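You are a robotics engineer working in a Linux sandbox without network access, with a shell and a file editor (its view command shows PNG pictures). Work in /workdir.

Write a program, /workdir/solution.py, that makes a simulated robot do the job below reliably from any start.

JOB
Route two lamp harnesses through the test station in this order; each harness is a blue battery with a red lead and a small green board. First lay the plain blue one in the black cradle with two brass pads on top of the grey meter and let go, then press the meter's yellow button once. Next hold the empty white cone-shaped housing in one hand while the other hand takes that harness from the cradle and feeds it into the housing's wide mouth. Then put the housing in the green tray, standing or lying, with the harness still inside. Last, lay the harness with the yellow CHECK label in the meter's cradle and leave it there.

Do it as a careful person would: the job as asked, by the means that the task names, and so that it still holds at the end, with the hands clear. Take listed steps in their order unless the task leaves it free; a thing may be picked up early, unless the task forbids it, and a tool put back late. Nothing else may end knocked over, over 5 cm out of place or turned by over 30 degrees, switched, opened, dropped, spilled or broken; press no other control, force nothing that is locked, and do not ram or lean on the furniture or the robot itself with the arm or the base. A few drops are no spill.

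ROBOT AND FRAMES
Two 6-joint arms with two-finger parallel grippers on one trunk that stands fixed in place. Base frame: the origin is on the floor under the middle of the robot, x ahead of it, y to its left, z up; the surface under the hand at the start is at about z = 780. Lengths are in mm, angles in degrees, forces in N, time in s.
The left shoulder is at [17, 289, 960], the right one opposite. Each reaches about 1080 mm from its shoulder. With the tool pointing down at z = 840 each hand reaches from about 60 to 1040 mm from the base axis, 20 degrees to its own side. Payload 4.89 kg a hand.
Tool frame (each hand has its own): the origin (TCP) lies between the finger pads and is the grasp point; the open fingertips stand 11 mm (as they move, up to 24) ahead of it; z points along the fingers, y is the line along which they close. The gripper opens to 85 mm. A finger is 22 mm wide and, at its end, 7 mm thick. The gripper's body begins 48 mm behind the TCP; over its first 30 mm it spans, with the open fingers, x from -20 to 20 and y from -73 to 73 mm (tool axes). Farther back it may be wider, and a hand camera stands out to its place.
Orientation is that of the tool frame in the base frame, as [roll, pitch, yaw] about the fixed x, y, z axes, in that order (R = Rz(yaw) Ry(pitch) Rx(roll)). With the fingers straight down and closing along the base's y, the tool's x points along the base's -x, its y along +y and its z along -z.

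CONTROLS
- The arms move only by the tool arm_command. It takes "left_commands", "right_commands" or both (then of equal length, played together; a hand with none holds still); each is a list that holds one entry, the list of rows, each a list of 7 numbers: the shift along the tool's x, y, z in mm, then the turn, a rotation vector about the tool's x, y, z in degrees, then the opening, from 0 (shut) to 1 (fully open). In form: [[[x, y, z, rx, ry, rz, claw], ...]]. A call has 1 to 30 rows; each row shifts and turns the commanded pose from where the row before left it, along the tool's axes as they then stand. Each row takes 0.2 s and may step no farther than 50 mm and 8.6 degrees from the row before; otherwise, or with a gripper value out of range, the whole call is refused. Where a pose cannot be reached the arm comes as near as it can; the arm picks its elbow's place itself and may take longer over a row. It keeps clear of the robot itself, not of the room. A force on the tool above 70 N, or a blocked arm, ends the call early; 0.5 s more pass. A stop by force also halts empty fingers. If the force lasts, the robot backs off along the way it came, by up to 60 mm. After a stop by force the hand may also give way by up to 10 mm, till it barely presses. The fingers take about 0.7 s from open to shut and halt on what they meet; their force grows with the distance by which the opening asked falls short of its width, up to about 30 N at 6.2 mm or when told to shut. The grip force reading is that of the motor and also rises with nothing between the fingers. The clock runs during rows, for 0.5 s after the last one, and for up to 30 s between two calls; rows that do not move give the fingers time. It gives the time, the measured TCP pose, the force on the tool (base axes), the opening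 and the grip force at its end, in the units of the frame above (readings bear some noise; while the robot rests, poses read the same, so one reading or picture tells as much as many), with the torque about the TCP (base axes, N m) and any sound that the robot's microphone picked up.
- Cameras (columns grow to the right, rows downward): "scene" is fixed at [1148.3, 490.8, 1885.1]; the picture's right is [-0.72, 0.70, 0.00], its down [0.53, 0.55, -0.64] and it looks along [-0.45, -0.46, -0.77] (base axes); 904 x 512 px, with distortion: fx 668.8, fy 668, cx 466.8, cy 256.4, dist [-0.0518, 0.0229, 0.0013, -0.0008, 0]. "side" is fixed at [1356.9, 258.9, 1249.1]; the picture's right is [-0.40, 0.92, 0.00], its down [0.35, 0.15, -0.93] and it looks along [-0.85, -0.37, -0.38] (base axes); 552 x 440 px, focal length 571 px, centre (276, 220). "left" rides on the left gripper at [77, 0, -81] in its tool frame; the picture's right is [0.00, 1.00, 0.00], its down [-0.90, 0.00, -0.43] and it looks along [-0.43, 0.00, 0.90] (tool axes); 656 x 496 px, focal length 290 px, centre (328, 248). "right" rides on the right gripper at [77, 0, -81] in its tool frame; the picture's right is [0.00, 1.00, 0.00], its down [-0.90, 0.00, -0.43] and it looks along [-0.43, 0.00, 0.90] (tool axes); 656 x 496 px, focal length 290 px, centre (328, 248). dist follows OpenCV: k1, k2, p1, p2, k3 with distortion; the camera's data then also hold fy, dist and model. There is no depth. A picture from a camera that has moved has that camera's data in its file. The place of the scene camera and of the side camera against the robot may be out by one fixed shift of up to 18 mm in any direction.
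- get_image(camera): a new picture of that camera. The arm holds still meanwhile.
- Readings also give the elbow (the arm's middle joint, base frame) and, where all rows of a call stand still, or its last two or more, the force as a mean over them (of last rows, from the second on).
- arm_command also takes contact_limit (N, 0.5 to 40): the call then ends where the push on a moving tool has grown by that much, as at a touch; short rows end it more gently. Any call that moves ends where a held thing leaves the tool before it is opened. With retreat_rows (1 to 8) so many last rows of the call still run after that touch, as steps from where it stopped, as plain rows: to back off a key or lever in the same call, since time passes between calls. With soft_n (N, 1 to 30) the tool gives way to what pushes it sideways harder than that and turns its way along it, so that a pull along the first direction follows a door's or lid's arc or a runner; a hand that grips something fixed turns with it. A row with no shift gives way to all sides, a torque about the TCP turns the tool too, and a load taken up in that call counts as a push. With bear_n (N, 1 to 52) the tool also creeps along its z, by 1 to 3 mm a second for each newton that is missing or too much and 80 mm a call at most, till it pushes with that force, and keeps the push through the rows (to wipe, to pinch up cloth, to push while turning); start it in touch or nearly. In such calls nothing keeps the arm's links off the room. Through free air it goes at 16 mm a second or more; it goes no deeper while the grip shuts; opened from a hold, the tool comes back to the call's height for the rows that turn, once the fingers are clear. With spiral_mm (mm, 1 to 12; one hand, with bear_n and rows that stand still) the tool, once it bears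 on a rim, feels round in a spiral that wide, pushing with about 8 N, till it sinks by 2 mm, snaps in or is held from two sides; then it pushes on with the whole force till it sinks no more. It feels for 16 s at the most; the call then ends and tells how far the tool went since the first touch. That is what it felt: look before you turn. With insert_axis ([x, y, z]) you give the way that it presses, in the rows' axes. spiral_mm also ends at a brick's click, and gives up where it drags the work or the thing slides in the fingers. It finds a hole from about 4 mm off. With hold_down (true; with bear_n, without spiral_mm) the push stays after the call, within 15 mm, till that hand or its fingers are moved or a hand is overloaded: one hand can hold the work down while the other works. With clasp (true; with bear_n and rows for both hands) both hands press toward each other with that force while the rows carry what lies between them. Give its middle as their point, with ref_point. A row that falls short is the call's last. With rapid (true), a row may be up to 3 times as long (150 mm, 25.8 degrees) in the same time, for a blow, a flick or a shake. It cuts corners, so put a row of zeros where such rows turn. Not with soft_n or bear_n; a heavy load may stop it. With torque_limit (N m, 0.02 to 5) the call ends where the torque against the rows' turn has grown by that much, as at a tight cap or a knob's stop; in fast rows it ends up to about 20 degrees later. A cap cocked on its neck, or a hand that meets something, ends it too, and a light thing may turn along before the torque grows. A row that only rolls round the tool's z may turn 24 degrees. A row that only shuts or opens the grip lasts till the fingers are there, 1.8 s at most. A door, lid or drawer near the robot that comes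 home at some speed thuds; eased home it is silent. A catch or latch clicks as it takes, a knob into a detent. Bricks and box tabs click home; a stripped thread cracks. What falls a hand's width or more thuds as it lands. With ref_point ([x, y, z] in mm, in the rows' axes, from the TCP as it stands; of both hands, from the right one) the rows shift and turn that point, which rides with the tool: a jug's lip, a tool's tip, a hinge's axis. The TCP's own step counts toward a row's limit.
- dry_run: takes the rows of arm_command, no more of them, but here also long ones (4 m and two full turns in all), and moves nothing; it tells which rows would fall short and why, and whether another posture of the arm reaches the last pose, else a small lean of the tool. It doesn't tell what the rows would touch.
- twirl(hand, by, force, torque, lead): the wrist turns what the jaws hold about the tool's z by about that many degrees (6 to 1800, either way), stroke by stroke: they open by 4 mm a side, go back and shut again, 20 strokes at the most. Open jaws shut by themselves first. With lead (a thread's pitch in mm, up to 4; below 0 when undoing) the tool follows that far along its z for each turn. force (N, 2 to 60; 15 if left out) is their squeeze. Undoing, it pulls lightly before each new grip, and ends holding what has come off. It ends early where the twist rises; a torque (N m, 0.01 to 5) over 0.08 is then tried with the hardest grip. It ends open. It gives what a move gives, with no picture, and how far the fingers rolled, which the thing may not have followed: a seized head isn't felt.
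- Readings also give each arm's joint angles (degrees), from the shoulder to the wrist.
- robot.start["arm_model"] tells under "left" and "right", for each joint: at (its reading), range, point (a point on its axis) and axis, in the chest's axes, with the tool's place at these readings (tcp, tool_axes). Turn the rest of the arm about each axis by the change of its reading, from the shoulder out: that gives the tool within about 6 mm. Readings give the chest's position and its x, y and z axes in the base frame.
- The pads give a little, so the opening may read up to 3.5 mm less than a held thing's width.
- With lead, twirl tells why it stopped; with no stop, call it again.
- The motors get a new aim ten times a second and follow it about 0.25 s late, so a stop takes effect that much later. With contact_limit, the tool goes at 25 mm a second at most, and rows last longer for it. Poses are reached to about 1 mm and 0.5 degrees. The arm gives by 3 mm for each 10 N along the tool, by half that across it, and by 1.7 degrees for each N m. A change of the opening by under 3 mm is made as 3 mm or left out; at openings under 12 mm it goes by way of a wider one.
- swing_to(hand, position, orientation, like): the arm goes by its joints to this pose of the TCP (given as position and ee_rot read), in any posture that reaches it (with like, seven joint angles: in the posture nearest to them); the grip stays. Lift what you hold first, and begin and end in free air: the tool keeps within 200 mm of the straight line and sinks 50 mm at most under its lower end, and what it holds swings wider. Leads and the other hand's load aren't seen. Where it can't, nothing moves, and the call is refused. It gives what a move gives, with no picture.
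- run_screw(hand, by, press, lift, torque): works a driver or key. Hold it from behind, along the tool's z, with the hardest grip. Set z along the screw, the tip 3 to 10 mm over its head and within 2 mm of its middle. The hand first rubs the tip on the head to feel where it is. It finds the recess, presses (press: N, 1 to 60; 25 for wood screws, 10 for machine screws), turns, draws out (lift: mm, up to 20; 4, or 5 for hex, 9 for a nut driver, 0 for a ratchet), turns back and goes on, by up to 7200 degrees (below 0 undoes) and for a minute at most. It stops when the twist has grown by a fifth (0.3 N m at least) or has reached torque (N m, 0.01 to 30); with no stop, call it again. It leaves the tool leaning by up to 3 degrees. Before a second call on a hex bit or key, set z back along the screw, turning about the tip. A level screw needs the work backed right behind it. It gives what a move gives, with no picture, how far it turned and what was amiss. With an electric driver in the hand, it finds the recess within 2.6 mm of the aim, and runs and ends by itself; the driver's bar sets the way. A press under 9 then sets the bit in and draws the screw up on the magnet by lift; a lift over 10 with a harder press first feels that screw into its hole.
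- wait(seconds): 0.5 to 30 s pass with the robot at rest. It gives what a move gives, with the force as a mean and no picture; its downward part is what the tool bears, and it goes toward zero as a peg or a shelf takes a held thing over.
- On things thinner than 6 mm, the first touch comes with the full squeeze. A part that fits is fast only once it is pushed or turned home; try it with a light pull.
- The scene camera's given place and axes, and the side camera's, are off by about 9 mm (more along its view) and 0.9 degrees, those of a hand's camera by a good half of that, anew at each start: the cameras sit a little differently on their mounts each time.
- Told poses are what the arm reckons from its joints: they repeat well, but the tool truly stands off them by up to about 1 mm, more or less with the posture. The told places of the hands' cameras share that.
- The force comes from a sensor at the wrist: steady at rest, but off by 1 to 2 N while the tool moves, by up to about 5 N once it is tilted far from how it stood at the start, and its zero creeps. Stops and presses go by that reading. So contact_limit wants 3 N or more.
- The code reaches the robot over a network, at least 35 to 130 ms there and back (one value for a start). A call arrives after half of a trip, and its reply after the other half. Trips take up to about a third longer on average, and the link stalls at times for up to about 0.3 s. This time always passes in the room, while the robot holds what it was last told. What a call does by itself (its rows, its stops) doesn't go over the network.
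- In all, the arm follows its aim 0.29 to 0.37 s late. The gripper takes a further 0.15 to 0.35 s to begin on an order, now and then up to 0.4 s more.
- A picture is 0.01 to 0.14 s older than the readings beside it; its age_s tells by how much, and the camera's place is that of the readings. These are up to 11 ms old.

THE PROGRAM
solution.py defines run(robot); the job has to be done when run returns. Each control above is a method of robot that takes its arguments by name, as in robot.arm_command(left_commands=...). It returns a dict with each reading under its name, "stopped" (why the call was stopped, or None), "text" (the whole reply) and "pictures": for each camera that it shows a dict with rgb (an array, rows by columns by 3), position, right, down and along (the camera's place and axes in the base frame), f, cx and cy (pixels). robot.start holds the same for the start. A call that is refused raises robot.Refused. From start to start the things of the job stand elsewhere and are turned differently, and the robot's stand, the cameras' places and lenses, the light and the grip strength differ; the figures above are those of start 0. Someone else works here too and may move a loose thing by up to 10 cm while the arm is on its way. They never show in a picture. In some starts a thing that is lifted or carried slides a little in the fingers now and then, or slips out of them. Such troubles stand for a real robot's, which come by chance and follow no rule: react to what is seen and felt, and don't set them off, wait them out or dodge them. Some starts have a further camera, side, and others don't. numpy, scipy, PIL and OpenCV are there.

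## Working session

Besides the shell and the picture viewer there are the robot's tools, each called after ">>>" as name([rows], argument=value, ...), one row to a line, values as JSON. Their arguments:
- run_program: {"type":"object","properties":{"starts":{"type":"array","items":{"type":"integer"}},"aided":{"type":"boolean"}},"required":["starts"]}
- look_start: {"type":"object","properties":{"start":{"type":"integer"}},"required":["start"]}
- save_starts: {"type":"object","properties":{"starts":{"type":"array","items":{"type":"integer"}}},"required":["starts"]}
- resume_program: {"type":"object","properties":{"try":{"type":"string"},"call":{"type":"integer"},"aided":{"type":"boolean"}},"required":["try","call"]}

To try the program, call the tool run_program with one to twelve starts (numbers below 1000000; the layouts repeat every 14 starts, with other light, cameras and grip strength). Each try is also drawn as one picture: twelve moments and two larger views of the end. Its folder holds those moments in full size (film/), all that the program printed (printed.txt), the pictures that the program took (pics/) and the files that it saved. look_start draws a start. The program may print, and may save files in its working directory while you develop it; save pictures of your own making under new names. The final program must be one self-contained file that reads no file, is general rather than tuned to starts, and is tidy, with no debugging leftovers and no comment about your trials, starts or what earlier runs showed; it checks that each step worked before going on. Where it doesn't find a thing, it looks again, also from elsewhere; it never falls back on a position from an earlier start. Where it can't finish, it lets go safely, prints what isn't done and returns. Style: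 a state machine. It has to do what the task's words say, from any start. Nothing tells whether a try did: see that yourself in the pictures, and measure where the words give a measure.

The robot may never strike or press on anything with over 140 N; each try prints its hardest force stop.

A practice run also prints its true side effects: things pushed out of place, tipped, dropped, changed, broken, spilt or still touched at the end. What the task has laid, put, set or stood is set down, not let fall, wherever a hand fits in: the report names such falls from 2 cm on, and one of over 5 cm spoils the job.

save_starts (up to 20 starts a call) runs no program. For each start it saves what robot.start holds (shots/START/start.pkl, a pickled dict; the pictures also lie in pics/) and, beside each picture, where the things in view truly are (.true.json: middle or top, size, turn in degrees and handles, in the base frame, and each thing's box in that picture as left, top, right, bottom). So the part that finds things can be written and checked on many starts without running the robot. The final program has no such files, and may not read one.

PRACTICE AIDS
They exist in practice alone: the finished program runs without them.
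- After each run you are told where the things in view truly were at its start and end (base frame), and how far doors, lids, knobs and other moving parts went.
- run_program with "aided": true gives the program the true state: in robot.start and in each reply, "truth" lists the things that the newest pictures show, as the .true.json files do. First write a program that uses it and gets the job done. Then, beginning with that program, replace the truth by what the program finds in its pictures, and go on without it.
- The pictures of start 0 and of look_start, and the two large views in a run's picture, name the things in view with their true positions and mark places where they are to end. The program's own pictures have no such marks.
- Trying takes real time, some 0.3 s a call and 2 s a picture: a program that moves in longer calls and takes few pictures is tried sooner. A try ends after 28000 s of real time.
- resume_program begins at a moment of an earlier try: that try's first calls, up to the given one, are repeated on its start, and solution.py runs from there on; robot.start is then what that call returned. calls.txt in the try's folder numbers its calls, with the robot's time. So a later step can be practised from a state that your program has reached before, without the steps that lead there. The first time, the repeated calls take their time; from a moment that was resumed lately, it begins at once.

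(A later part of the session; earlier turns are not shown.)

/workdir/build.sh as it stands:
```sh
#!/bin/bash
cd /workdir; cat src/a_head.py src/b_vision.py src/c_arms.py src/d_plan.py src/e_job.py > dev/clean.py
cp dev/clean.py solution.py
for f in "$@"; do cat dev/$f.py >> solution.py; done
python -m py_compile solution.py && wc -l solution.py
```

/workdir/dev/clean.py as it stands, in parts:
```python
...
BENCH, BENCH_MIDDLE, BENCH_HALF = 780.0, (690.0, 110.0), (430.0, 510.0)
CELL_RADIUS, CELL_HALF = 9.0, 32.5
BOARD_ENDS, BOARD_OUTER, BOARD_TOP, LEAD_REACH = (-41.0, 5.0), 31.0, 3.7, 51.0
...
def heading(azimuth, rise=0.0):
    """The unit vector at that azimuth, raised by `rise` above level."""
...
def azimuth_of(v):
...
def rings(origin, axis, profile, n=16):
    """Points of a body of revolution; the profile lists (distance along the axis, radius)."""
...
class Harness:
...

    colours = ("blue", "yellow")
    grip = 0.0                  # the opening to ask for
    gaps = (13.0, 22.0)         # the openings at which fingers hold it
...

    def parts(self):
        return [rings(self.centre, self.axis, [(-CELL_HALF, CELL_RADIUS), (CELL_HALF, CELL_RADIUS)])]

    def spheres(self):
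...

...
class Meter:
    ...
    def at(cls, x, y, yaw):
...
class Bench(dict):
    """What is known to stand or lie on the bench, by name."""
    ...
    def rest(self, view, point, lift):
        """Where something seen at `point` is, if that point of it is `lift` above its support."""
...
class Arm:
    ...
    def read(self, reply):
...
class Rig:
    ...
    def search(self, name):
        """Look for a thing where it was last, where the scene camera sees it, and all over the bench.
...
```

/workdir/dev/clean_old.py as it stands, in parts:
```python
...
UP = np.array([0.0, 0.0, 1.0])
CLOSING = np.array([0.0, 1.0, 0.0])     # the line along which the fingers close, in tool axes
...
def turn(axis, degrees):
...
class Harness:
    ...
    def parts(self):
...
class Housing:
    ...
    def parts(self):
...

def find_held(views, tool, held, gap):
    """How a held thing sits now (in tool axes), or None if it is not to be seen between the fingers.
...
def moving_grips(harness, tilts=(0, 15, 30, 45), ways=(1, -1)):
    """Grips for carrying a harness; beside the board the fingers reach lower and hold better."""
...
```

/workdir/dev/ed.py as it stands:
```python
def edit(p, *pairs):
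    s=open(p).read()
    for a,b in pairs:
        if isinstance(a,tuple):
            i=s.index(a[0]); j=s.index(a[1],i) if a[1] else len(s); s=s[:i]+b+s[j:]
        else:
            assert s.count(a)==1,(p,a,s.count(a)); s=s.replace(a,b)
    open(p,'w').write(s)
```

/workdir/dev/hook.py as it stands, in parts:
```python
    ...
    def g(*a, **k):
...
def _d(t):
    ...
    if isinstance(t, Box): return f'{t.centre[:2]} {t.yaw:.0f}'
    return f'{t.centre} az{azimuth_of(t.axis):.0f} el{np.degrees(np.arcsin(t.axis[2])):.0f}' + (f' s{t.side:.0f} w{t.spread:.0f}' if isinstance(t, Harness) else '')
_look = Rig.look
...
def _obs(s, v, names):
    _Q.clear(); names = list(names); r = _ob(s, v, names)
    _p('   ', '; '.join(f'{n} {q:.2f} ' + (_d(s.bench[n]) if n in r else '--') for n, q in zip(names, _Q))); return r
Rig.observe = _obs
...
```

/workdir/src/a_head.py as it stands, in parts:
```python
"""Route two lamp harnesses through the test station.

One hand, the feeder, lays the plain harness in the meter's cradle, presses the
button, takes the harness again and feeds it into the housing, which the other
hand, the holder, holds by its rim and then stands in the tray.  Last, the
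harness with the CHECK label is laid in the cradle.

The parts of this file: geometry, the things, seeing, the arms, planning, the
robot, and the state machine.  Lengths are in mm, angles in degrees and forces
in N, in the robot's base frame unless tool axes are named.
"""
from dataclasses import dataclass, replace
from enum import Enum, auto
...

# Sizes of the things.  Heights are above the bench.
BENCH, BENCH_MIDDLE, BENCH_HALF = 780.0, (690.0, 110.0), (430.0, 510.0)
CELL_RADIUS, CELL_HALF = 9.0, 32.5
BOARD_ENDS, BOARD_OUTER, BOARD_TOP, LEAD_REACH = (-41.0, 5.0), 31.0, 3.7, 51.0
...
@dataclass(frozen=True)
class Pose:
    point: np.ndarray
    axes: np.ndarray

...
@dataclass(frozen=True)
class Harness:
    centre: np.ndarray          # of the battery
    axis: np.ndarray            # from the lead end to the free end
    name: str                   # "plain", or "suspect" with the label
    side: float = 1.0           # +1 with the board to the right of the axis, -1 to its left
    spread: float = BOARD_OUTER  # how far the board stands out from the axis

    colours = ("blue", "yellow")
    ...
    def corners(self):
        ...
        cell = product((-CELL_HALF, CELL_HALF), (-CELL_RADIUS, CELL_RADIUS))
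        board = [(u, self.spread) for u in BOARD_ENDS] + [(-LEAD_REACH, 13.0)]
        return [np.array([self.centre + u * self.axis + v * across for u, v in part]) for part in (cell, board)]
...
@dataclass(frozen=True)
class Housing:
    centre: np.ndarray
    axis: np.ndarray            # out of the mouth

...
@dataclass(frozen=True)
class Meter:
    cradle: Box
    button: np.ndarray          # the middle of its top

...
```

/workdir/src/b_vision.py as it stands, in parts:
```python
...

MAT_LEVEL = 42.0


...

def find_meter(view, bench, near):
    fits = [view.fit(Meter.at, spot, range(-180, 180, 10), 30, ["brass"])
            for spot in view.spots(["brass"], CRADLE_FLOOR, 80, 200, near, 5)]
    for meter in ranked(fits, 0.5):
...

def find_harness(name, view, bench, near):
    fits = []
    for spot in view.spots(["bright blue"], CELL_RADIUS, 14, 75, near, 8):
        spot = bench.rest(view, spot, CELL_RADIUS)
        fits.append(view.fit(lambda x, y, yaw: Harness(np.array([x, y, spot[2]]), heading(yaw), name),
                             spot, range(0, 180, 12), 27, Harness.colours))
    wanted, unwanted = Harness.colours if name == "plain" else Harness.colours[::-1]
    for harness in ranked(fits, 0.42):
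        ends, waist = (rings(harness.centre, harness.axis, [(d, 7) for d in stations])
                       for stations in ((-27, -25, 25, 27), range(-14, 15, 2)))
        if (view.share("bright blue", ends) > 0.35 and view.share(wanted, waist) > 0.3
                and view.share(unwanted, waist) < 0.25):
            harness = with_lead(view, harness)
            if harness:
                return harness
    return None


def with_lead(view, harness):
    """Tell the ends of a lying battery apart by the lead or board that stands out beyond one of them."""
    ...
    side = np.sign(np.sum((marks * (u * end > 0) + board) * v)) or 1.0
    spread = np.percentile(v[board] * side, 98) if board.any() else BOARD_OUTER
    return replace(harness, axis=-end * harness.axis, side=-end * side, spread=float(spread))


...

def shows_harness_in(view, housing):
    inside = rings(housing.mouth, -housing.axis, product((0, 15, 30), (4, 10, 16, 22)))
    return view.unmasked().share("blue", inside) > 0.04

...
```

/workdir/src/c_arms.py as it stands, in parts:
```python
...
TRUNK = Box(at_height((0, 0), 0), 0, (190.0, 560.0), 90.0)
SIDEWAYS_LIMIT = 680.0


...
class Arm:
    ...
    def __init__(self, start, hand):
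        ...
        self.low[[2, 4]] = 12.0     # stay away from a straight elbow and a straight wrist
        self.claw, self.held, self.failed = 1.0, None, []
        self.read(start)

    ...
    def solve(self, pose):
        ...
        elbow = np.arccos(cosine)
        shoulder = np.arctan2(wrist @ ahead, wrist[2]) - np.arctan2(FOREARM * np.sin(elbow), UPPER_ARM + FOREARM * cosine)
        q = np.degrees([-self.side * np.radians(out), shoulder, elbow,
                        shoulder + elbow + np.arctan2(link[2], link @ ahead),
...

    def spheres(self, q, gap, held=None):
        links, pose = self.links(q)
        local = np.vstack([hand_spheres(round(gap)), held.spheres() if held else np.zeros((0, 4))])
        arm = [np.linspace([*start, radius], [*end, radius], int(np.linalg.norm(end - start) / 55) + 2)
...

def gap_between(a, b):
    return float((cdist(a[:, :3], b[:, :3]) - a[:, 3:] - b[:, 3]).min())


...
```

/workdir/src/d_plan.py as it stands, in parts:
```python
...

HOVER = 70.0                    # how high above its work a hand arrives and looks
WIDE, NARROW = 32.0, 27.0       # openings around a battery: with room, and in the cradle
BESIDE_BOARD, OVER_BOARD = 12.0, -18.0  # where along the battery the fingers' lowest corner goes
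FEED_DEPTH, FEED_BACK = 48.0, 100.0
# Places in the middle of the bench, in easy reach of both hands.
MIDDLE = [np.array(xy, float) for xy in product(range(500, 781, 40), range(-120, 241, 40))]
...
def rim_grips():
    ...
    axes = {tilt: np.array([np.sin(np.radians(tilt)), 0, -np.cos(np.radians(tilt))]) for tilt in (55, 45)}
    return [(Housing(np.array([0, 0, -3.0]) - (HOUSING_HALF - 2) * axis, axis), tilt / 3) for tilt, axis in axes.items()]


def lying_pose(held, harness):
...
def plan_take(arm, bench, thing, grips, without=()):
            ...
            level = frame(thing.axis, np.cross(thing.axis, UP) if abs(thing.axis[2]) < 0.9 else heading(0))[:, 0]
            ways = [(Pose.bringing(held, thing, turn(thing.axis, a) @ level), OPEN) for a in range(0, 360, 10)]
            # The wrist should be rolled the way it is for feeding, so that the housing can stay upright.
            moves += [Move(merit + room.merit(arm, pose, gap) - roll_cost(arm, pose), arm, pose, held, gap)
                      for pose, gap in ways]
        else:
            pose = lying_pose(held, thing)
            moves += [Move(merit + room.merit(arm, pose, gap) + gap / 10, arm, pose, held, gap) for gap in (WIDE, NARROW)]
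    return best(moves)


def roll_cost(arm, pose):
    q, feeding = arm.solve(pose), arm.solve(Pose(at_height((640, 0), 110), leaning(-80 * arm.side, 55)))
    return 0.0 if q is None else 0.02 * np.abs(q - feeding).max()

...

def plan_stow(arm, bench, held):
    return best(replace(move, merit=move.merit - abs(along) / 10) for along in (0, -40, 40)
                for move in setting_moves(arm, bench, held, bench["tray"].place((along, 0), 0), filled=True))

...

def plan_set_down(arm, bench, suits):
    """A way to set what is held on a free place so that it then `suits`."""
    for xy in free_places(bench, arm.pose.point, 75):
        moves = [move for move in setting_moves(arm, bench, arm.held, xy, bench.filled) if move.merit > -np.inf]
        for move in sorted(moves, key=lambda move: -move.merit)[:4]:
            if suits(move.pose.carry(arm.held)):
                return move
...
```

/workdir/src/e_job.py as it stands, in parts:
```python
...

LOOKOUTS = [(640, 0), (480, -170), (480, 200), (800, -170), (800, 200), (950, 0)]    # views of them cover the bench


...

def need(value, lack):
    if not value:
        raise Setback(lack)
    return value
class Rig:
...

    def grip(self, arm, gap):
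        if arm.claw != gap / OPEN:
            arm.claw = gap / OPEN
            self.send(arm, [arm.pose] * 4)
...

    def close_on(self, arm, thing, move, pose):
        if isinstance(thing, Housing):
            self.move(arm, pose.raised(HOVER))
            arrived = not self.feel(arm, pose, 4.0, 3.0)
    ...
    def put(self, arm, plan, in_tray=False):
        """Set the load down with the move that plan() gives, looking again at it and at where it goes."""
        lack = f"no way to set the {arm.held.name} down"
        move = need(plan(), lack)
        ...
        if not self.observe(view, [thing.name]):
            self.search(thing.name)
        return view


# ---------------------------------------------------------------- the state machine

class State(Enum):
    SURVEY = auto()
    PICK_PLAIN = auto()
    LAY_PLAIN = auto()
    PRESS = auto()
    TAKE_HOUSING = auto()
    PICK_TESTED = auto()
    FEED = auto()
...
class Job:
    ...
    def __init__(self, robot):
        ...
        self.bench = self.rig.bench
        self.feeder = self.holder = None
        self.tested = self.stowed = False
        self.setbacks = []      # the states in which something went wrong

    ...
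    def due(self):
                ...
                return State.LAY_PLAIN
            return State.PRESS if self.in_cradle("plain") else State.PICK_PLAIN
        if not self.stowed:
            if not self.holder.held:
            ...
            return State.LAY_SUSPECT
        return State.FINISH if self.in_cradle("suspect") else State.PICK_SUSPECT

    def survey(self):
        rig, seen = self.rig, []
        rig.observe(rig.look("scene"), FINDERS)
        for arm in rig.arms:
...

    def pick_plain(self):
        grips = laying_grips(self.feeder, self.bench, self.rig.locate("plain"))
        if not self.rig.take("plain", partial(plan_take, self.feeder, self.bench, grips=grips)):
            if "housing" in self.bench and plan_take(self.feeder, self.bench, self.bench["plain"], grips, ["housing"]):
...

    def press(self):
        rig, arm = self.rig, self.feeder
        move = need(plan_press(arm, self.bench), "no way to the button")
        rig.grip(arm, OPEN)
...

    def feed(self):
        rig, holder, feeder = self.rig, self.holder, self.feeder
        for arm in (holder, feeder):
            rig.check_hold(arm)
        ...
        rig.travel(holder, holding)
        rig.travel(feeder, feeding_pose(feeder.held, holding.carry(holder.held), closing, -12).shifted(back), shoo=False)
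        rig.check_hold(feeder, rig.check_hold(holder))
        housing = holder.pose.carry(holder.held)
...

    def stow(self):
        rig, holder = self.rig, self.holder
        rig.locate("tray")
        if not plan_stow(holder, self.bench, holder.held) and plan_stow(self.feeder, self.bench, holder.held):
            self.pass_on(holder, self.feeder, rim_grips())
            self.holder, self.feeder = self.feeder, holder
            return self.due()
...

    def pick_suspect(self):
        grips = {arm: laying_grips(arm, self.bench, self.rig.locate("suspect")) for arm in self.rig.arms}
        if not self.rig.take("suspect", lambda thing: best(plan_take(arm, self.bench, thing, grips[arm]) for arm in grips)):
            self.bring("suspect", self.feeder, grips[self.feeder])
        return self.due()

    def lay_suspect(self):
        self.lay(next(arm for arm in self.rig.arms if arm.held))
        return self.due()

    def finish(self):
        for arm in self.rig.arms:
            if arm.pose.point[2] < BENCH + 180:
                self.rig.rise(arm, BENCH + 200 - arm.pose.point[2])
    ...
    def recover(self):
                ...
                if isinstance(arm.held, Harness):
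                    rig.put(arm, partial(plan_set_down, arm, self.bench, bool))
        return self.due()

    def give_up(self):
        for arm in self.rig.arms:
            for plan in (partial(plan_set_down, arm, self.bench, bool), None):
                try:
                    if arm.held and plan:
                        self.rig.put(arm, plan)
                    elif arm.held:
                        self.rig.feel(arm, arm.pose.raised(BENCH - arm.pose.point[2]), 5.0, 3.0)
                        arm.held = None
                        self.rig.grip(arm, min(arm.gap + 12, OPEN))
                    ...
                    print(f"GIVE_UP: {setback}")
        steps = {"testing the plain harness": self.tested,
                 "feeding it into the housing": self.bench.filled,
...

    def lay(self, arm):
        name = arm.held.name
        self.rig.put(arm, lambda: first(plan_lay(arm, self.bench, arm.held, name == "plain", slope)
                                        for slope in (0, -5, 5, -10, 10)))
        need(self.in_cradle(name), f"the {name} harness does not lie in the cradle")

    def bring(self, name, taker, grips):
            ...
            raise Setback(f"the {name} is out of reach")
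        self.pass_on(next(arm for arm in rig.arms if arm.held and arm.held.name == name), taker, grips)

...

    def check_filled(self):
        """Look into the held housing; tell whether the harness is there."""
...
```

```bash
cd /workdir; cp dev/clean.py dev/clean_old.py; python - <<'E'
import sys; sys.path.insert(0,'dev')
from ed import edit
edit('src/a_head.py',
("CELL_RADIUS, CELL_HALF = 9.0, 32.5","CELL_RADIUS, CELL_HALF, LABEL_HALF = 9.0, 32.5, 20.0"),
("""    colours = ("blue", "yellow")
""","""    colours = ("blue",)
"""),
("""        return [rings(self.centre, self.axis, [(-CELL_HALF, CELL_RADIUS), (CELL_HALF, CELL_RADIUS)])]
""","""        \"\"\"The blue parts of the battery; the label is left out, as it has the colour of the brass pads.\"\"\"
        spans = {"plain": [(-CELL_HALF, CELL_HALF)], "suspect": [(-CELL_HALF, -LABEL_HALF), (LABEL_HALF, CELL_HALF)]}
        return [rings(self.centre, self.axis, product(span, [CELL_RADIUS])) for span in spans[self.name]]
"""))
edit('src/b_vision.py',
(("def find_harness(","def with_lead("),'''def find_harness(name, view, bench, near):
    fits = []
    for spot in view.spots(["bright blue"], CELL_RADIUS, 14, 75, near, 8):
        spot = bench.rest(view, spot, CELL_RADIUS)
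        fits.append(view.fit(lambda x, y, yaw: Harness(np.array([x, y, spot[2]]), heading(yaw), name),
                             spot, range(0, 180, 12), 27, Harness.colours))
    wanted, unwanted = ("blue", "yellow") if name == "plain" else ("yellow", "blue")
    for harness in ranked(fits, 0.42):
        ends, waist = (rings(harness.centre, harness.axis, product(stations, [7]))
                       for stations in ((-27, -25, 25, 27), range(-14, 15, 2)))
        if (view.share("bright blue", ends) > 0.35 and view.share(wanted, waist) > 0.3
                and view.share(unwanted, waist) < 0.25):
            harness = with_lead(view, harness)
            if harness:
                return harness
    return None


'''))
E
./build.sh hook
cat > dev/rs.py <<'E'
# suspect finder, old against new, with jittered `near`, and against the truth where it is untouched
import sys; args=sys.argv[1:]; __name__='m'
exec(open('dev/wl.py').read())
OLD={'__name__':'old'}; import types; mod=types.ModuleType('old'); sys.modules['old']=mod; exec(open('dev/clean_old.py').read(),mod.__dict__); OLD=mod.__dict__
rng=np.random.default_rng(0); R=[]
for run in sorted(sum([glob.glob('runs/'+a) for a in args],[])):
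    L=open(run+'/log.txt').read().splitlines(); cams={}; b=Bench(); n=int(run.split('start')[1])%14; T=vt.truth(n)['check']
    for i,l in enumerate(L):
        if l.startswith(' look'):
            look,cam=int(l.split()[1]),l.split()[2]; p=vt.load(pic.picof(run,look))
            if cam not in cams: cams[cam]=Camera(p)
        if l.startswith('  cal True'): cams[cam].error=np.array(l.split('[')[1].rstrip(']').split(),float)
        m=re.search(r'meter \d\.\d\d \[([^\]]*)\] (-?[\d.]+)',l)
        if m: b['meter']=Meter.at(*map(float,m[1].split()),float(m[2]))
        m=re.search(r'suspect (\d\.\d\d) \[([^\]]*)\] az(-?\d+)',l)
        if m:
            v=View(p,cams[cam]); c=np.array(m[2].split(),float); near=c+[*rng.uniform(-4,4,2),0]
            hs=[f('suspect',v,b,near) for f in (OLD['find_harness'],find_harness)]
            kind='scene' if cam=='scene' else 'cradle' if c[2]>830 else 'bench'
            ref=T if np.linalg.norm(c-T)<45 else c
            R.append((kind,[np.nan if h is None else np.linalg.norm(h.centre-ref) for h in hs],[np.nan if h is None else azimuth_of(h.axis)-(0 if ref is T else float(m[3])) for h in hs]))
            if hs[1] is None or kind=='cradle': print(run,look,cam,m[0],np.round(R[-1][1:],1).tolist())
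for kind in ('scene','bench','cradle'):
    E=np.array([r[1] for r in R if r[0]==kind]); A=np.abs([r[2] for r in R if r[0]==kind])
    print(kind,len(E),'miss',np.isnan(E).sum(0),'err',np.nanpercentile(E,[50,90,100],axis=0).T.round(1).tolist(),'az',np.nanpercentile(A,[50,90,100],axis=0).T.round(1).tolist())
E
OMP_NUM_THREADS=1 timeout 570 python dev/rs.py '015_*' '018_start4[34]*'
```

```text
1645 solution.py
runs/015_start300 105 right suspect 0.64 [944.5  32.3 845. ] az68 [[0.3, 0.2], [1.0, 0.7]]
runs/015_start301 116 right suspect 0.70 [893.9 -21.8 845. ] az74 [[0.5, 0.3], [0.1, 1.4]]
runs/015_start302 115 right suspect 0.76 [1005.8  -21.5  845. ] az44 [[0.1, 0.3], [-0.2, 0.5]]
runs/015_start303 105 right suspect 0.73 [945.5  31.  845. ] az68 [[0.5, 0.9], [0.8, 2.0]]
runs/015_start304 47 right suspect 0.68 [636.  174.8 789. ] az-2 [[5.5, nan], [0.0, nan]]
runs/015_start305 98 right suspect 0.54 [935.2 -13.  845. ] az97 [[11.1, 11.2], [-22.4, -22.4]]
runs/015_start306 121 right suspect 0.64 [1004.4  -19.5  845. ] az45 [[0.3, 0.3], [-0.1, -0.1]]
runs/015_start307 99 right suspect 0.77 [1004.4  -20.8  845. ] az44 [[0.2, 0.8], [-0.4, 1.2]]
runs/015_start308 75 left suspect 0.54 [687.6 169.3 789. ] az3 [[2.5, nan], [7.4, nan]]
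runs/015_start308 106 right suspect 0.65 [945.4 -68.4 845. ] az75 [[11.0, 0.1], [22.5, 0.0]]
runs/015_start309 101 right suspect 0.76 [1003.   -23.5  845. ] az42 [[0.0, 0.7], [0.3, 1.1]]
runs/015_start310 102 right suspect 0.60 [1005.8  -17.6  845. ] az44 [[2.4, 2.1], [0.2, 0.6]]
runs/015_start311 99 right suspect 0.52 [943.8 -66.4 845. ] az70 [[nan, 1.3], [nan, 5.4]]
runs/018_start432 95 right suspect 0.63 [1001.7   -6.5  845. ] az50 [[0.3, 0.2], [-0.2, -0.1]]
runs/018_start432 97 right suspect 0.71 [1001.5   -7.1  845. ] az50 [[0.6, 1.0], [-0.6, -0.3]]
runs/018_start432 114 right suspect 0.85 [1005.5  -17.5  845. ] az49 [[0.6, 1.0], [2.0, 0.3]]
runs/018_start433 116 right suspect 0.77 [1003.8  -19.3  845. ] az44 [[0.1, 1.3], [0.4, 1.5]]
runs/018_start438 120 left suspect 0.64 [735.2 269.4 789. ] az-2 [[1.0, nan], [-2.7, nan]]
runs/018_start438 149 right suspect 0.77 [1006.5   30.4  845. ] az49 [[0.7, 0.3], [0.4, 0.4]]
runs/018_start439 76 right suspect 0.73 [636.8 275.9 789. ] az7 [[4.5, nan], [4.3, nan]]
runs/018_start439 114 right suspect 0.73 [897.   29.8 845. ] az75 [[0.3, 1.3], [-0.5, -0.3]]
runs/018_start440 145 right suspect 0.76 [956.   32.3 845. ] az48 [[0.2, 0.5], [0.0, 1.3]]
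runs/018_start441 136 right suspect 0.73 [896.6 -17.2 845. ] az73 [[nan, 0.7], [nan, 2.5]]
runs/018_start442 131 right suspect 0.75 [1005.4  -18.8  845. ] az45 [[nan, 0.8], [nan, -0.5]]
scene 19 miss [0 0] err [[22.4, 39.2, 40.0], [22.6, 36.2, 40.7]] az [[1.0, 3.0, 4.3], [1.2, 4.0, 5.8]]
bench 76 miss [0 4] err [[1.8, 4.0, 11.6], [1.6, 4.2, 13.2]] az [[0.5, 2.5, 7.4], [0.6, 2.0, 6.9]]
cradle 20 miss [3 0] err [[0.3, 5.8, 11.1], [0.7, 1.4, 11.2]] az [[0.4, 10.2, 22.5], [0.6, 2.8, 22.4]]
```

```bash
cd /workdir; cat > dev/rh.py <<'E'
import sys; args=sys.argv[1:]; __name__='m'
exec(open('dev/wl.py').read())
import types; mod=types.ModuleType('old'); sys.modules['old']=mod; exec(open('dev/clean_old.py').read(),mod.__dict__); OLD=mod.__dict__
rng=np.random.default_rng(0); ims=[]
for run in sorted(sum([glob.glob('runs/'+a) for a in args],[])):
    L=open(run+'/log.txt').read().splitlines(); cams={}
    for i,l in enumerate(L):
        if l.startswith(' look'):
            look,cam=int(l.split()[1]),l.split()[2]
            if cam not in cams: cams[cam]=Camera(vt.load(pic.picof(run,look)))
        if l.startswith('  cal True'): cams[cam].error=np.array(l.split('[')[1].rstrip(']').split(),float)
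        m=re.search(r'held suspect \[([^\]]*)\] -> \[([^\]]*)\] turn (\S+) gap (\S+)',l)
        if m:
            p=vt.load(pic.picof(run,look)); v=View(p,cams[cam]); tool=toolof(p); c=np.array(m[1].split(),float)
            h0=min((g for g,_ in moving_grips(Harness(UP,UP,'suspect'),(45,55))),key=lambda g:np.linalg.norm(g.centre-c)); h0=replace(h0,centre=c)
            out=[]
            for dx,dz,t in ((0,0,0),(5,4,10),(-4,-6,-12)):
                h=replace(h0,centre=h0.centre+[dx,0,dz],axis=turn(CLOSING,t)@h0.axis)
                for f,hh in ((OLD['find_held'],OLD['Harness'](h.centre,h.axis,'suspect')),(find_held,h)):
                    r=f([v],tool,hh,float(m[4])); out.append('None' if r is None else f'{(r.centre-c)[[0,2]].round()}{np.degrees(np.cross(h0.axis,r.axis)[1]):.0f}')
            print(run[5:],look,' | '.join(f'{a} {b}' for a,b in zip(out[::2],out[1::2])))
            if len(ims)<6: ims.append(cv2.resize(draw(v,[tool.point+q@tool.axes.T for q in h0.parts()],False)[100:460,148:508],None,fx=1.1,fy=1.1))
cv2.imwrite('v/a.png',vt.tile(ims,3))
E
OMP_NUM_THREADS=1 timeout 570 python dev/rh.py '015_*' '018_start4[34]*'
```

```text
015_start300 95 [0. 0.]0 [0. 0.]0 | [ 1. -1.]8 [ 2. -1.]9 | [-0.  1.]-6 [-1.  1.]-2
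015_start301 108 [0. 0.]0 [0. 0.]0 | [1. 1.]3 [ 5. -2.]6 | [1. 1.]1 [2. 1.]-2
015_start302 107 [0. 0.]0 [0. 0.]0 | [ 1. -2.]11 [ 0. -1.]7 | [ 5. -9.]-14 [-1. -1.]-4
015_start303 97 [0. 0.]0 [-1.  2.]5 | [0. 1.]10 [-1.  2.]5 | [-1.  2.]-6 [-1.  2.]5
015_start305 88 [0. 0.]0 [0. 0.]0 | [ 2. -2.]9 [ 2. -1.]8 | [ 1. -1.]-8 [ 3. -2.]3
015_start306 111 [0. 0.]0 [0. 0.]0 | [-1.  1.]3 [ 4. -3.]7 | [-0.  0.]-5 [ 0. -1.]-7
015_start307 91 [0. 0.]0 [0. 0.]0 | [5. 4.]10 [ 4. -1.]6 | [0. 1.]-7 [-1.  2.]-3
015_start308 96 [0. 0.]0 [0. 0.]0 | [ 3. -1.]9 [ 2. -1.]10 | [3. 0.]-10 [ 5. -2.]5
015_start309 93 [0. 0.]0 [0. 0.]0 | [ 1. -0.]6 [ 2. -1.]9 | [-4. -6.]-12 [0. 0.]-8
015_start310 92 [-2.  0.]0 [0. 0.]0 | [-1. -1.]8 [ 1. -2.]7 | [-2.  1.]-4 [-2.  1.]2
015_start311 91 [0. 0.]0 [0. 0.]0 | [ 2. -2.]9 [ 2. -2.]8 | [ 0. -0.]-7 [ 1. -2.]-10
018_start432 106 [0. 0.]0 [0. 0.]0 | [-2.  2.]9 [-2.  2.]6 | [ 1. -0.]-4 [-2.  2.]4
018_start433 108 [0. 0.]0 [0. 0.]0 | [0. 1.]2 [ 5. -1.]4 | [1. 1.]-6 [ 4. -1.]1
018_start438 141 [0. 0.]0 [0. 0.]0 | [-2.  3.]9 [5. 4.]10 | [2. 0.]-6 [-1.  1.]1
018_start439 106 [0. 0.]0 [0. 0.]0 | [ 1. -0.]7 [ 3. -1.]6 | [0. 1.]-3 [-0.  1.]-2
018_start440 115 [-5.  6.]37 [-3.  4.]39 | [-5.  6.]37 [-3.  4.]39 | [-5.  6.]37 [-3.  4.]38
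018_start440 137 [0. 0.]0 [0. 0.]0 | [ 1. -0.]7 [ 2. -0.]7 | [-1.  2.]-7 [ 3. -0.]3
018_start441 128 [0. 0.]0 [0. 0.]0 | [ 1. -1.]7 [-0.  0.]2 | [-0.  1.]-5 [-1.  1.]-4
018_start442 123 [0. 0.]0 [0. 0.]0 | [ 0. -1.]9 [ 4. -3.]7 | [-4. -6.]-12 [-0. -1.]-8
```

View /workdir/v/a.png

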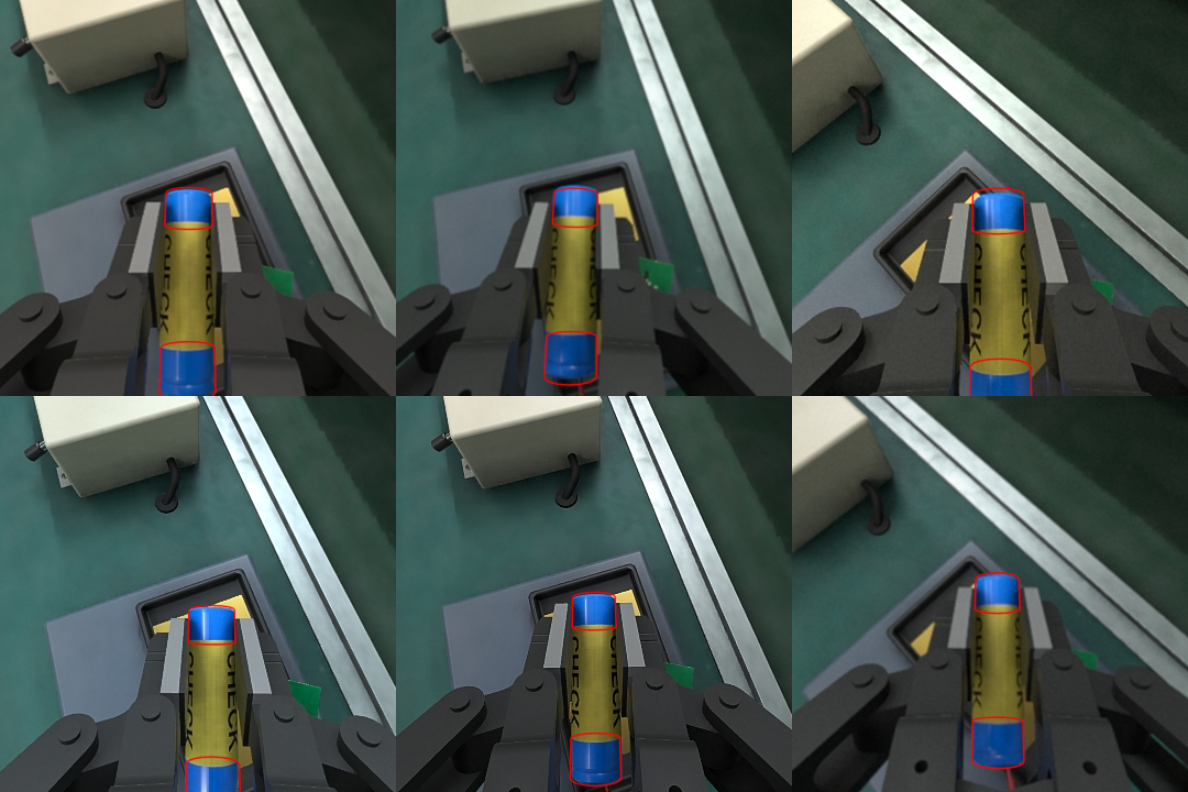

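```bash
cd /workdir; cp -r src dev/src_before_tidy; awk 'length>120{print FILENAME":"FNR": "length}' src/*.py; python -m pyflakes dev/clean.py 2>&1 | head; python - <<'E'
import re,collections
s=open('/workdir/dev/clean.py').read()
c=collections.Counter(re.findall(r'[A-Za-z_]\w*',s))
code=re.sub(r'""".*?"""','',s,flags=re.S); code=re.sub(r'#.*','',code); code=re.sub(r'"[^"\n]*"','',code)
c=collections.Counter(re.findall(r'[A-Za-z_]\w*',code))
print([k for k,v in c.items() if v==1])
E
grep -n "plain\|suspect" dev/mock.py dev/hook.py | cut -c1-170
```

```text
src/c_arms.py:65: 122
src/d_plan.py:62: 121
src/d_plan.py:84: 122
src/e_job.py:398: 121
src/e_job.py:434: 124
python3.13: No module named pyflakes
['dataclasses', 'enum', 'functools', 'itertools', 'numpy', 'ndimage', 'optimize', 'transform', 'from_rotvec', 'interp', 'argmin', 'pi', 'endpoint', 'from_matrix', 'as_rotvec', 'ceil', 'str', 'dict', 'order', 'mode', 'method', 'fun', 'keepdims', 'exp', 'subtract', 'moveaxis', 'where', 'uint8', 'convexHull', 'roll', 'cumsum', 'searchsorted', 'full', 'broadcast_arrays', 'while', 'meshgrid', 'morphologyEx', 'MORPH_TOPHAT', 'ptp', 'list', 'maxsize', 'from_euler', 'arcsin', 'round', 'add', 'object', 'diff', 'initial', 'Exception', 'arm_command', 'get_image', 'del', 'getattr', 'lower', 'survey', 'pick_plain', 'lay_plain', 'press', 'take_housing', 'pick_tested', 'feed', 'stow', 'pick_suspect', 'lay_suspect', 'finish', 'recover', 'join', 'setdefault']
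dev/mock.py:9:         'housing':Housing.standing(T['housing'],0),'plain':Harness(at_height(T['plain'],9),heading(0),'plain'),'suspect':Harness(at_height(T['check'],9),he
dev/mock.py:12:            s.T={'meter':Meter.at(*c[:2],0),'tester':Box(at_height(c+[-5,270,0],0),90,TESTER_HALF,70),'plain':Harness(at_height(c+[-267,120,0],9),heading(0
dev/mock.py:43:                if not(abs(t.axis[2])>.7 and t.name=='plain'): s.T[t.name]=t
dev/mock.py:45:                for k in('housing','plain','suspect'):
dev/hook.py:26:            n = {'battery': 'plain', 'suspect battery': 'suspect', 'empty housing': 'housing'}.get(t['name'])
dev/hook.py:29:            if n == 'plain' and s._rig.bench.filled: _p('      TRUE plain', t['centre'], t.get('tilt'))
```

```bash
cd /workdir; python - <<'E'
import sys,re; sys.path.insert(0,'dev')
from ed import edit
edit('src/a_head.py',
(('"""Route two','from dataclasses'),'''"""Route two lamp harnesses through the test station.

One hand, the feeder, lays the plain harness in the meter's cradle, presses the
button, takes the harness again and feeds it into the housing.  The other hand,
the holder, holds the housing by its rim and then lays it in the tray.  Last,
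the harness with the CHECK label is laid in the cradle.

The parts of this file: geometry, the things, seeing, the arms, planning, the
robot, and the state machine.  Lengths are in mm, angles in degrees and forces
in N, in the robot's base frame unless tool axes are named.
"""
'''),
('''# Sizes of the things.  Heights are above the bench.
BENCH, BENCH_MIDDLE, BENCH_HALF = 780.0, (690.0, 110.0), (430.0, 510.0)
''','''# The height of the bench top, and the part of it in which things are looked for.
BENCH, BENCH_MIDDLE, BENCH_HALF = 780.0, (690.0, 110.0), (430.0, 510.0)

PLAIN, SUSPECT = "plain harness", "CHECK harness"

# Sizes of the things.  Heights are above the bench.
'''),
('''    name: str                   # "plain", or "suspect" with the label
''','''    name: str                   # PLAIN or SUSPECT
'''),
('''    spread: float = BOARD_OUTER  # how far the board stands out from the axis
''','''    width: float = BOARD_OUTER  # how far the board stands out from the axis
'''),
("(u, self.spread)","(u, self.width)"),
('''class Pose:
    point''','''class Pose:
    """A place and orientation of a tool; the columns of `axes` are its x, y and z."""
    point'''),
('''class Harness:
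    centre''','''class Harness:
    """A battery with its lead and board."""
    centre'''),
('''class Housing:
    centre''','''class Housing:
    """The white cone."""
    centre'''),
('''class Meter:
    cradle''','''class Meter:
    """The meter; its parts for seeing are the two pads and the button."""
    cradle'''),
)
edit('src/b_vision.py',
("MAT_LEVEL = 42.0\n","MAT_LEVEL = 42.0                # pictures are scaled to give the dark mat this brightness\n"),
("""    spread = np.percentile(v[board] * side, 98) if board.any() else BOARD_OUTER
    return replace(harness, axis=-end * harness.axis, side=-end * side, spread=float(spread))
""","""    width = np.percentile(v[board] * side, 98) if board.any() else BOARD_OUTER
    return replace(harness, axis=-end * harness.axis, side=-end * side, width=float(width))
"""),
('''def shows_harness_in(view, housing):
''','''def shows_harness_in(view, housing):
    """Whether the battery's blue is to be seen in the housing's mouth."""
'''),
('''def find_meter(view, bench, near):
''','''def find_meter(view, bench, near):
    """The meter, by its pads and its button."""
'''),
('''def find_harness(name, view, bench, near):
''','''def find_harness(name, view, bench, near):
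    """The harness of that name as it lies; the colour of the battery's waist tells the two apart."""
'''),
)
edit('src/c_arms.py',
("""        shoulder = np.arctan2(wrist @ ahead, wrist[2]) - np.arctan2(FOREARM * np.sin(elbow), UPPER_ARM + FOREARM * cosine)
""","""        shoulder = (np.arctan2(wrist @ ahead, wrist[2])
                    - np.arctan2(FOREARM * np.sin(elbow), UPPER_ARM + FOREARM * cosine))
"""),
("""SIDEWAYS_LIMIT = 680.0
""","""SIDEWAYS_LIMIT = 680.0          # the arms stay this near the middle, clear of what stands beside the work
HOVER = 70.0                    # how high above its work a hand arrives and looks
"""),
("""        self.claw, self.held, self.failed = 1.0, None, []
""","""        self.claw = 1.0         # the opening asked for, from 0 to 1
        self.held = None        # the load, in tool axes
        self.failed = []        # working poses that the hand did not get to
"""),
("""    def spheres(self, q, gap, held=None):
""","""    def spheres(self, q, gap, held=None):
        \"\"\"The arm, its hand and its load at these joint angles, as spheres.\"\"\"
"""),
("""def gap_between(a, b):
""","""def gap_between(a, b):
    \"\"\"The least distance between two sets of spheres.\"\"\"
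"""),
)
edit('src/d_plan.py',
("""HOVER = 70.0                    # how high above its work a hand arrives and looks
""",""),
("""FEED_DEPTH, FEED_BACK = 48.0, 100.0
""","""FEED_DEPTH = 48.0               # how deep the battery is in the housing when it is let go
FEED_BACK = 100.0               # how far from the housing the feeder arrives
"""),
("""    return [(Housing(np.array([0, 0, -3.0]) - (HOUSING_HALF - 2) * axis, axis), tilt / 3) for tilt, axis in axes.items()]
""","""    return [(Housing(np.array([0, 0, -3.0]) - (HOUSING_HALF - 2) * axis, axis), tilt / 3)
            for tilt, axis in axes.items()]
"""),
("""            ways = [(Pose.bringing(held, thing, turn(thing.axis, a) @ level), OPEN) for a in range(0, 360, 10)]
            # The wrist should be rolled the way it is for feeding, so that the housing can stay upright.
            moves += [Move(merit + room.merit(arm, pose, gap) - roll_cost(arm, pose), arm, pose, held, gap)
                      for pose, gap in ways]
        else:
            pose = lying_pose(held, thing)
            moves += [Move(merit + room.merit(arm, pose, gap) + gap / 10, arm, pose, held, gap) for gap in (WIDE, NARROW)]
""","""            poses = [Pose.bringing(held, thing, turn(thing.axis, a) @ level) for a in range(0, 360, 10)]
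            moves += [Move(merit + room.merit(arm, pose, OPEN) - roll_cost(arm, pose), arm, pose, held)
                      for pose in poses]
        else:
            pose = lying_pose(held, thing)
            moves += [Move(merit + room.merit(arm, pose, gap) + gap / 10, arm, pose, held, gap)
                      for gap in (WIDE, NARROW)]
"""),
("""def roll_cost(arm, pose):
""","""def roll_cost(arm, pose):
    \"\"\"A cost for a posture unlike that for feeding, which the housing has to reach upright.\"\"\"
"""),
("""def plan_stow(arm, bench, held):
""","""def plan_stow(arm, bench, held):
    \"\"\"The best way to lay the filled housing in the tray, near its middle.\"\"\"
"""),
('''def plan_set_down(arm, bench, suits):
    """A way to set what is held on a free place so that it then `suits`."""
''','''def plan_set_down(arm, bench, suits=None):
    """A way to set what is held on a free place; if `suits` is given, so that suits(thing) then holds."""
'''),
("            if suits(move.pose.carry(arm.held)):","            if suits is None or suits(move.pose.carry(arm.held)):"),
)
edit('src/e_job.py',
("""LOOKOUTS = [(640, 0), (480, -170), (480, 200), (800, -170), (800, 200), (950, 0)]    # views of them cover the bench
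""","""# The hand cameras' views of these places cover the bench.
LOOKOUTS = [(640, 0), (480, -170), (480, 200), (800, -170), (800, 200), (950, 0)]
"""),
("""def need(value, lack):
""","""def need(value, lack):
    \"\"\"The value; if there is none, a setback that tells what is lacking.\"\"\"
"""),
("""    def grip(self, arm, gap):
""","""    def grip(self, arm, gap):
        \"\"\"Drive the fingers to that opening and give them time.\"\"\"
"""),
("""    def close_on(self, arm, thing, move, pose):
""","""    def close_on(self, arm, thing, move, pose):
        \"\"\"Lower the hand to the pose, grip the thing, check the opening and lift.\"\"\"
"""),
('''        """Set the load down with the move that plan() gives, looking again at it and at where it goes."""
''','''        """Set the load down with the move that plan() gives, looking first; return a view of it as it lies."""
'''),
("""            self.search(thing.name)
        return view
""","""            self.search(thing.name)
        return view

    def set_aside(self, arm, suits=None):
        self.put(arm, partial(plan_set_down, arm, self.bench, suits))

    def let_go(self, arm):
        \"\"\"Lower the load onto whatever lies under it and leave it there.\"\"\"
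        self.feel(arm, arm.pose.raised(BENCH - arm.pose.point[2]), 5.0, 3.0)
        arm.held = None
        self.grip(arm, min(arm.gap + 12, OPEN))
        self.rise(arm)
"""),
("""        self.feeder = self.holder = None
""","""        self.feeder = self.holder = None
        self.laid = None        # the harness that was last laid in the cradle
"""),
("""            return State.PRESS if self.in_cradle("plain") else State.PICK_PLAIN
""","""            return State.PRESS if self.laid == PLAIN and self.in_cradle(PLAIN) else State.PICK_PLAIN
"""),
("""        return State.FINISH if self.in_cradle("suspect") else State.PICK_SUSPECT
""","""        return State.FINISH if self.laid == SUSPECT and self.in_cradle(SUSPECT) else State.PICK_SUSPECT
"""),
("""    def survey(self):
""","""    def survey(self):
        \"\"\"Find the things, the meter from near, and share out the work between the hands.\"\"\"
"""),
("""    def pick_plain(self):
""","""    def pick_plain(self):
        \"\"\"Take the plain harness; if the housing stands in the way, that is picked up first.\"\"\"
"""),
("""    def press(self):
""","""    def press(self):
        \"\"\"Press the button with the shut fingers; its click tells that the press took.\"\"\"
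"""),
("""    def feed(self):
""","""    def feed(self):
        \"\"\"Lower the harness into the upright housing, let go of it, and look that it is there.\"\"\"
"""),
("""        rig.travel(feeder, feeding_pose(feeder.held, holding.carry(holder.held), closing, -12).shifted(back), shoo=False)
""","""        arriving = feeding_pose(feeder.held, holding.carry(holder.held), closing, -12).shifted(back)
        rig.travel(feeder, arriving, shoo=False)
"""),
("""    def stow(self):
""","""    def stow(self):
        \"\"\"Lay the housing in the tray; the other hand takes over if only it can reach there.\"\"\"
"""),
("""            self.pass_on(holder, self.feeder, rim_grips())
""","""            rig.set_aside(holder, partial(plan_take, self.feeder, self.bench, grips=rim_grips()))
"""),
(("    def pick_suspect(self):","    def lay_suspect"),"""    def pick_suspect(self):
        \"\"\"Take the CHECK harness with the hand that lays it better.\"\"\"
        grips = {arm: laying_grips(arm, self.bench, self.rig.locate(SUSPECT)) for arm in self.rig.arms}
        if not self.rig.take(SUSPECT, lambda it: best(plan_take(arm, self.bench, it, grips[arm]) for arm in grips)):
            if self.in_cradle(SUSPECT):     # it has slipped into the cradle and cannot be laid afresh
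                return State.FINISH
            self.bring(SUSPECT, self.feeder, grips[self.feeder])
        return self.due()

"""),
("""    def finish(self):
""","""    def finish(self):
        \"\"\"Lift the hands clear.\"\"\"
"""),
("""                    rig.put(arm, partial(plan_set_down, arm, self.bench, bool))
""","""                    rig.set_aside(arm)
"""),
(("    def give_up(self):","        steps = {"),"""    def give_up(self):
        \"\"\"Set down what is still held, and tell what is left undone.\"\"\"
        for arm, release in product(self.rig.arms, (self.rig.set_aside, self.rig.let_go)):
            try:
                if arm.held:
                    release(arm)
            except (Setback, self.rig.robot.Refused) as setback:
                print(f"GIVE_UP: {setback}")
"""),
("""    def lay(self, arm):
""","""    def lay(self, arm):
        \"\"\"Lay the arm's harness in the cradle and see that it lies there.\"\"\"
"""),
("""f"the {name} harness does not lie in the cradle")
""","""f"the {name} does not lie in the cradle")
        self.laid = name
"""),
(("        self.pass_on(next(","    def check_filled"),"""        carrier = next(arm for arm in rig.arms if arm.held and arm.held.name == name)
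        rig.set_aside(carrier, partial(plan_take, taker, self.bench, grips=grips))

"""),
)
for f in 'a_head b_vision c_arms d_plan e_job'.split():
    p=f'src/{f}.py'; s=open(p).read(); s=s.replace('"plain"','PLAIN').replace('"suspect"','SUSPECT'); open(p,'w').write(s)
for f in ('mock','hook'):
    p=f'dev/{f}.py'; s=open(p).read(); s=s.replace("'plain'",'PLAIN').replace("'suspect'",'SUSPECT').replace('T[PLAIN]',"T['plain']",1 if f=='mock' else 0).replace('t.spread','t.width').replace("{n} {q:.2f}","{n.split()[0]} {q:.2f}"); open(p,'w').write(s)
E
./build.sh hook; awk 'length>120{print FILENAME":"FNR": "length}' src/*.py; sed -n 1,75p dev/mock.py | cut -c1-260
```

```text
1684 solution.py
import sys,time,pickle; sys.path.insert(0,'dev')
import vt
exec(open('dev/clean.py').read())
class Mock:
    class Refused(Exception): pass
    def __init__(s,n,rng=None):
        s.start=pickle.load(open(f'shots/{n%14}/start.pkl','rb')); T=vt.truth(n%14); s.r=dict(s.start); s.t=0; s.rng=rng; s.calls=0
        s.T={'meter':Meter.at(*T['cradle'][:2],0),'tester':Box(at_height(T['cradle']+[-5,270,0],0),90,TESTER_HALF,70),'tray':Box(at_height(T['tray'],0),T['tray_yaw'],TRAY_HALF,50),
         'housing':Housing.standing(T['housing'],0),PLAIN:Harness(at_height(T['plain'],9),heading(0),PLAIN),SUSPECT:Harness(at_height(T['check'],9),heading(0),SUSPECT,1,38)}
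        if n>=1000:
            r=np.random.default_rng(n+7); c=np.array([r.choice([905,955,1005]),r.choice([-70,-20,30]),0.])
            s.T={'meter':Meter.at(*c[:2],0),'tester':Box(at_height(c+[-5,270,0],0),90,TESTER_HALF,70),PLAIN:Harness(at_height(c+[-267,120,0],9),heading(0),PLAIN),SUSPECT:Harness(at_height(c+[-267,240,0],9),heading(0),SUSPECT,1,38)}
            for name in ('tray','housing'):
                while True:
                    t=Box(at_height((r.uniform(370,800),r.uniform(-330,60)),0),r.uniform(0,180),TRAY_HALF,50) if name=='tray' else Housing.standing((r.uniform(480,980),r.uniform(-260,260)),0)
                    P=np.vstack(t.parts()) if name=='housing' else np.array([t.place((a,b),5) for a in np.linspace(-120,120,13) for b in np.linspace(-85,85,9)])
                    b=Bench(s.T); bb=Bench({k:(replace(v,centre=v.centre-[12,12,0]) if isinstance(v,Harness) else v) for k,v in s.T.items()})
                    if min(Room(x).distances(np.c_[P,np.zeros(len(P))]).min() for x in (b,bb))>(14 if name=='housing' else 25) and b.floor_under(t.centre)==0: s.T[name]=t; break
            s.desc=f"c{c[:2]} h{s.T['housing'].centre[:2].round()} t{s.T['tray'].centre[:2].round()}/{s.T['tray'].yaw:.0f}"
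        else: s.desc=''
        s.arms={h:Arm(s.start,h) for h in('left','right')}; s.held={}; s.minsep=1e9
    def disturb(s,name):
        for _ in range(200):
            t=s.T[name]; d=heading(s.rng.uniform(0,360))*s.rng.uniform(40,100); y=s.rng.uniform(-YAW,YAW)
            t=replace(t,centre=t.centre+d,**({'yaw':t.yaw+y} if name=='tray' else {'axis':turn(UP,y)@t.axis}))
            b=Bench(s.T); P=np.vstack(t.parts()+(t.corners() if isinstance(t,Harness) else []))
            if Room(b,[name]).distances(np.c_[P,np.zeros(len(P))]).min()>15 and P[:,1].min()>s.T['meter'].centre[1]-330-30*(name=='tray') and (name=='tray' or b.floor_under(t.centre)==0): s.T[name]=t; return
    def arm_command(s,**kw):
        s.calls+=1
        for h,a in s.arms.items():
            if h+'_commands' not in kw: continue
            rows=kw[h+'_commands'][0]; assert 1<=len(rows)<=30
            for r in rows:
                assert np.linalg.norm(r[:3])<50 and np.linalg.norm(r[3:6])<8.6,r
                a.pose=Pose(a.pose.point+a.pose.axes@r[:3],a.pose.axes@turn(r[3:6],1)); s.t+=.2
                q=a.solve(a.pose)
                if q is None: print('  UNREACH',h,a.pose.point)
                else: a.joints=q
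                s.minsep=min(s.minsep,gap_between(*[x.present() for x in s.arms.values()]))
            s.t+=.5; gap=r[6]*85
            if h in s.held and gap>(70 if s.held[h].name=='housing' else 20):
                t=a.pose.carry(s.held.pop(h))
                if not(abs(t.axis[2])>.7 and t.name==PLAIN): s.T[t.name]=t
            if (gap==0 or abs(gap-59.5)<.1) and h not in s.held:
                for k in('housing',PLAIN,SUSPECT):
                    if k in s.T and np.linalg.norm(s.T[k].centre-a.pose.point)<45 and a.gap>20:
                        t=s.T.pop(k); s.held[h]=replace(t,centre=a.pose.axes.T@(t.centre-a.pose.point),axis=a.pose.axes.T@t.axis); break
            a.gap=gap if h not in s.held else 63 if s.held[h].name=='housing' else 18
            s.r.update({h+'_position':a.pose.point,h+'_ee_rot':Rotation.from_matrix(a.pose.axes).as_euler('xyz',degrees=True),h+'_joint angles':np.insert(a.joints,2,0),h+'_finger_gap':a.gap,'text':'click','stopped':None})
        return s.r
Rig.look=lambda s,c:1
Rig.calibrate=lambda s,a:None
Rig.check_hold=lambda s,a,*v:1
shows_tray=lambda v,t:True
shows_harness_in=lambda v,h:True
def obs(s,view,names):
    out=[n for n in names if n in s.robot.T]
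    for n in out: s.bench[n]=s.robot.T[n]
    return out
Rig.observe=obs
for k in FINDERS: FINDERS[k]=lambda v,b,n:None
LOG=[]
def td(s,arm,goal,leeway):
    s.move(arm,goal); z=goal.axes[:,2]; LOG.append(f"{arm.hand[0]}{azimuth_of(z):.0f}/{np.degrees(np.arccos(-z[2])):.0f}"); return True
Rig.touch_down=td
_t=Rig.travel
def tr(s,arm,goal,shoo=True):
    _t(s,arm,goal,shoo); m=s.robot
    if m.rng is not None and m.victim in m.T and np.linalg.norm((m.T[m.victim].centre-goal.point)[:2])<60: m.disturb(m.victim); m.victim=None
Rig.travel=tr
_c=Rig.close_on
def co(s,arm,thing,move,pose):
    if thing.name=='housing': LOG.append(f"H{arm.hand[0]}{azimuth_of(pose.axes[:,2]):.0f}")
    else: LOG.append(f"[{-(move.held.centre-[-11,0,23.7])@move.held.axis:.0f}]")
    _c(s,arm,thing,move,pose)
```

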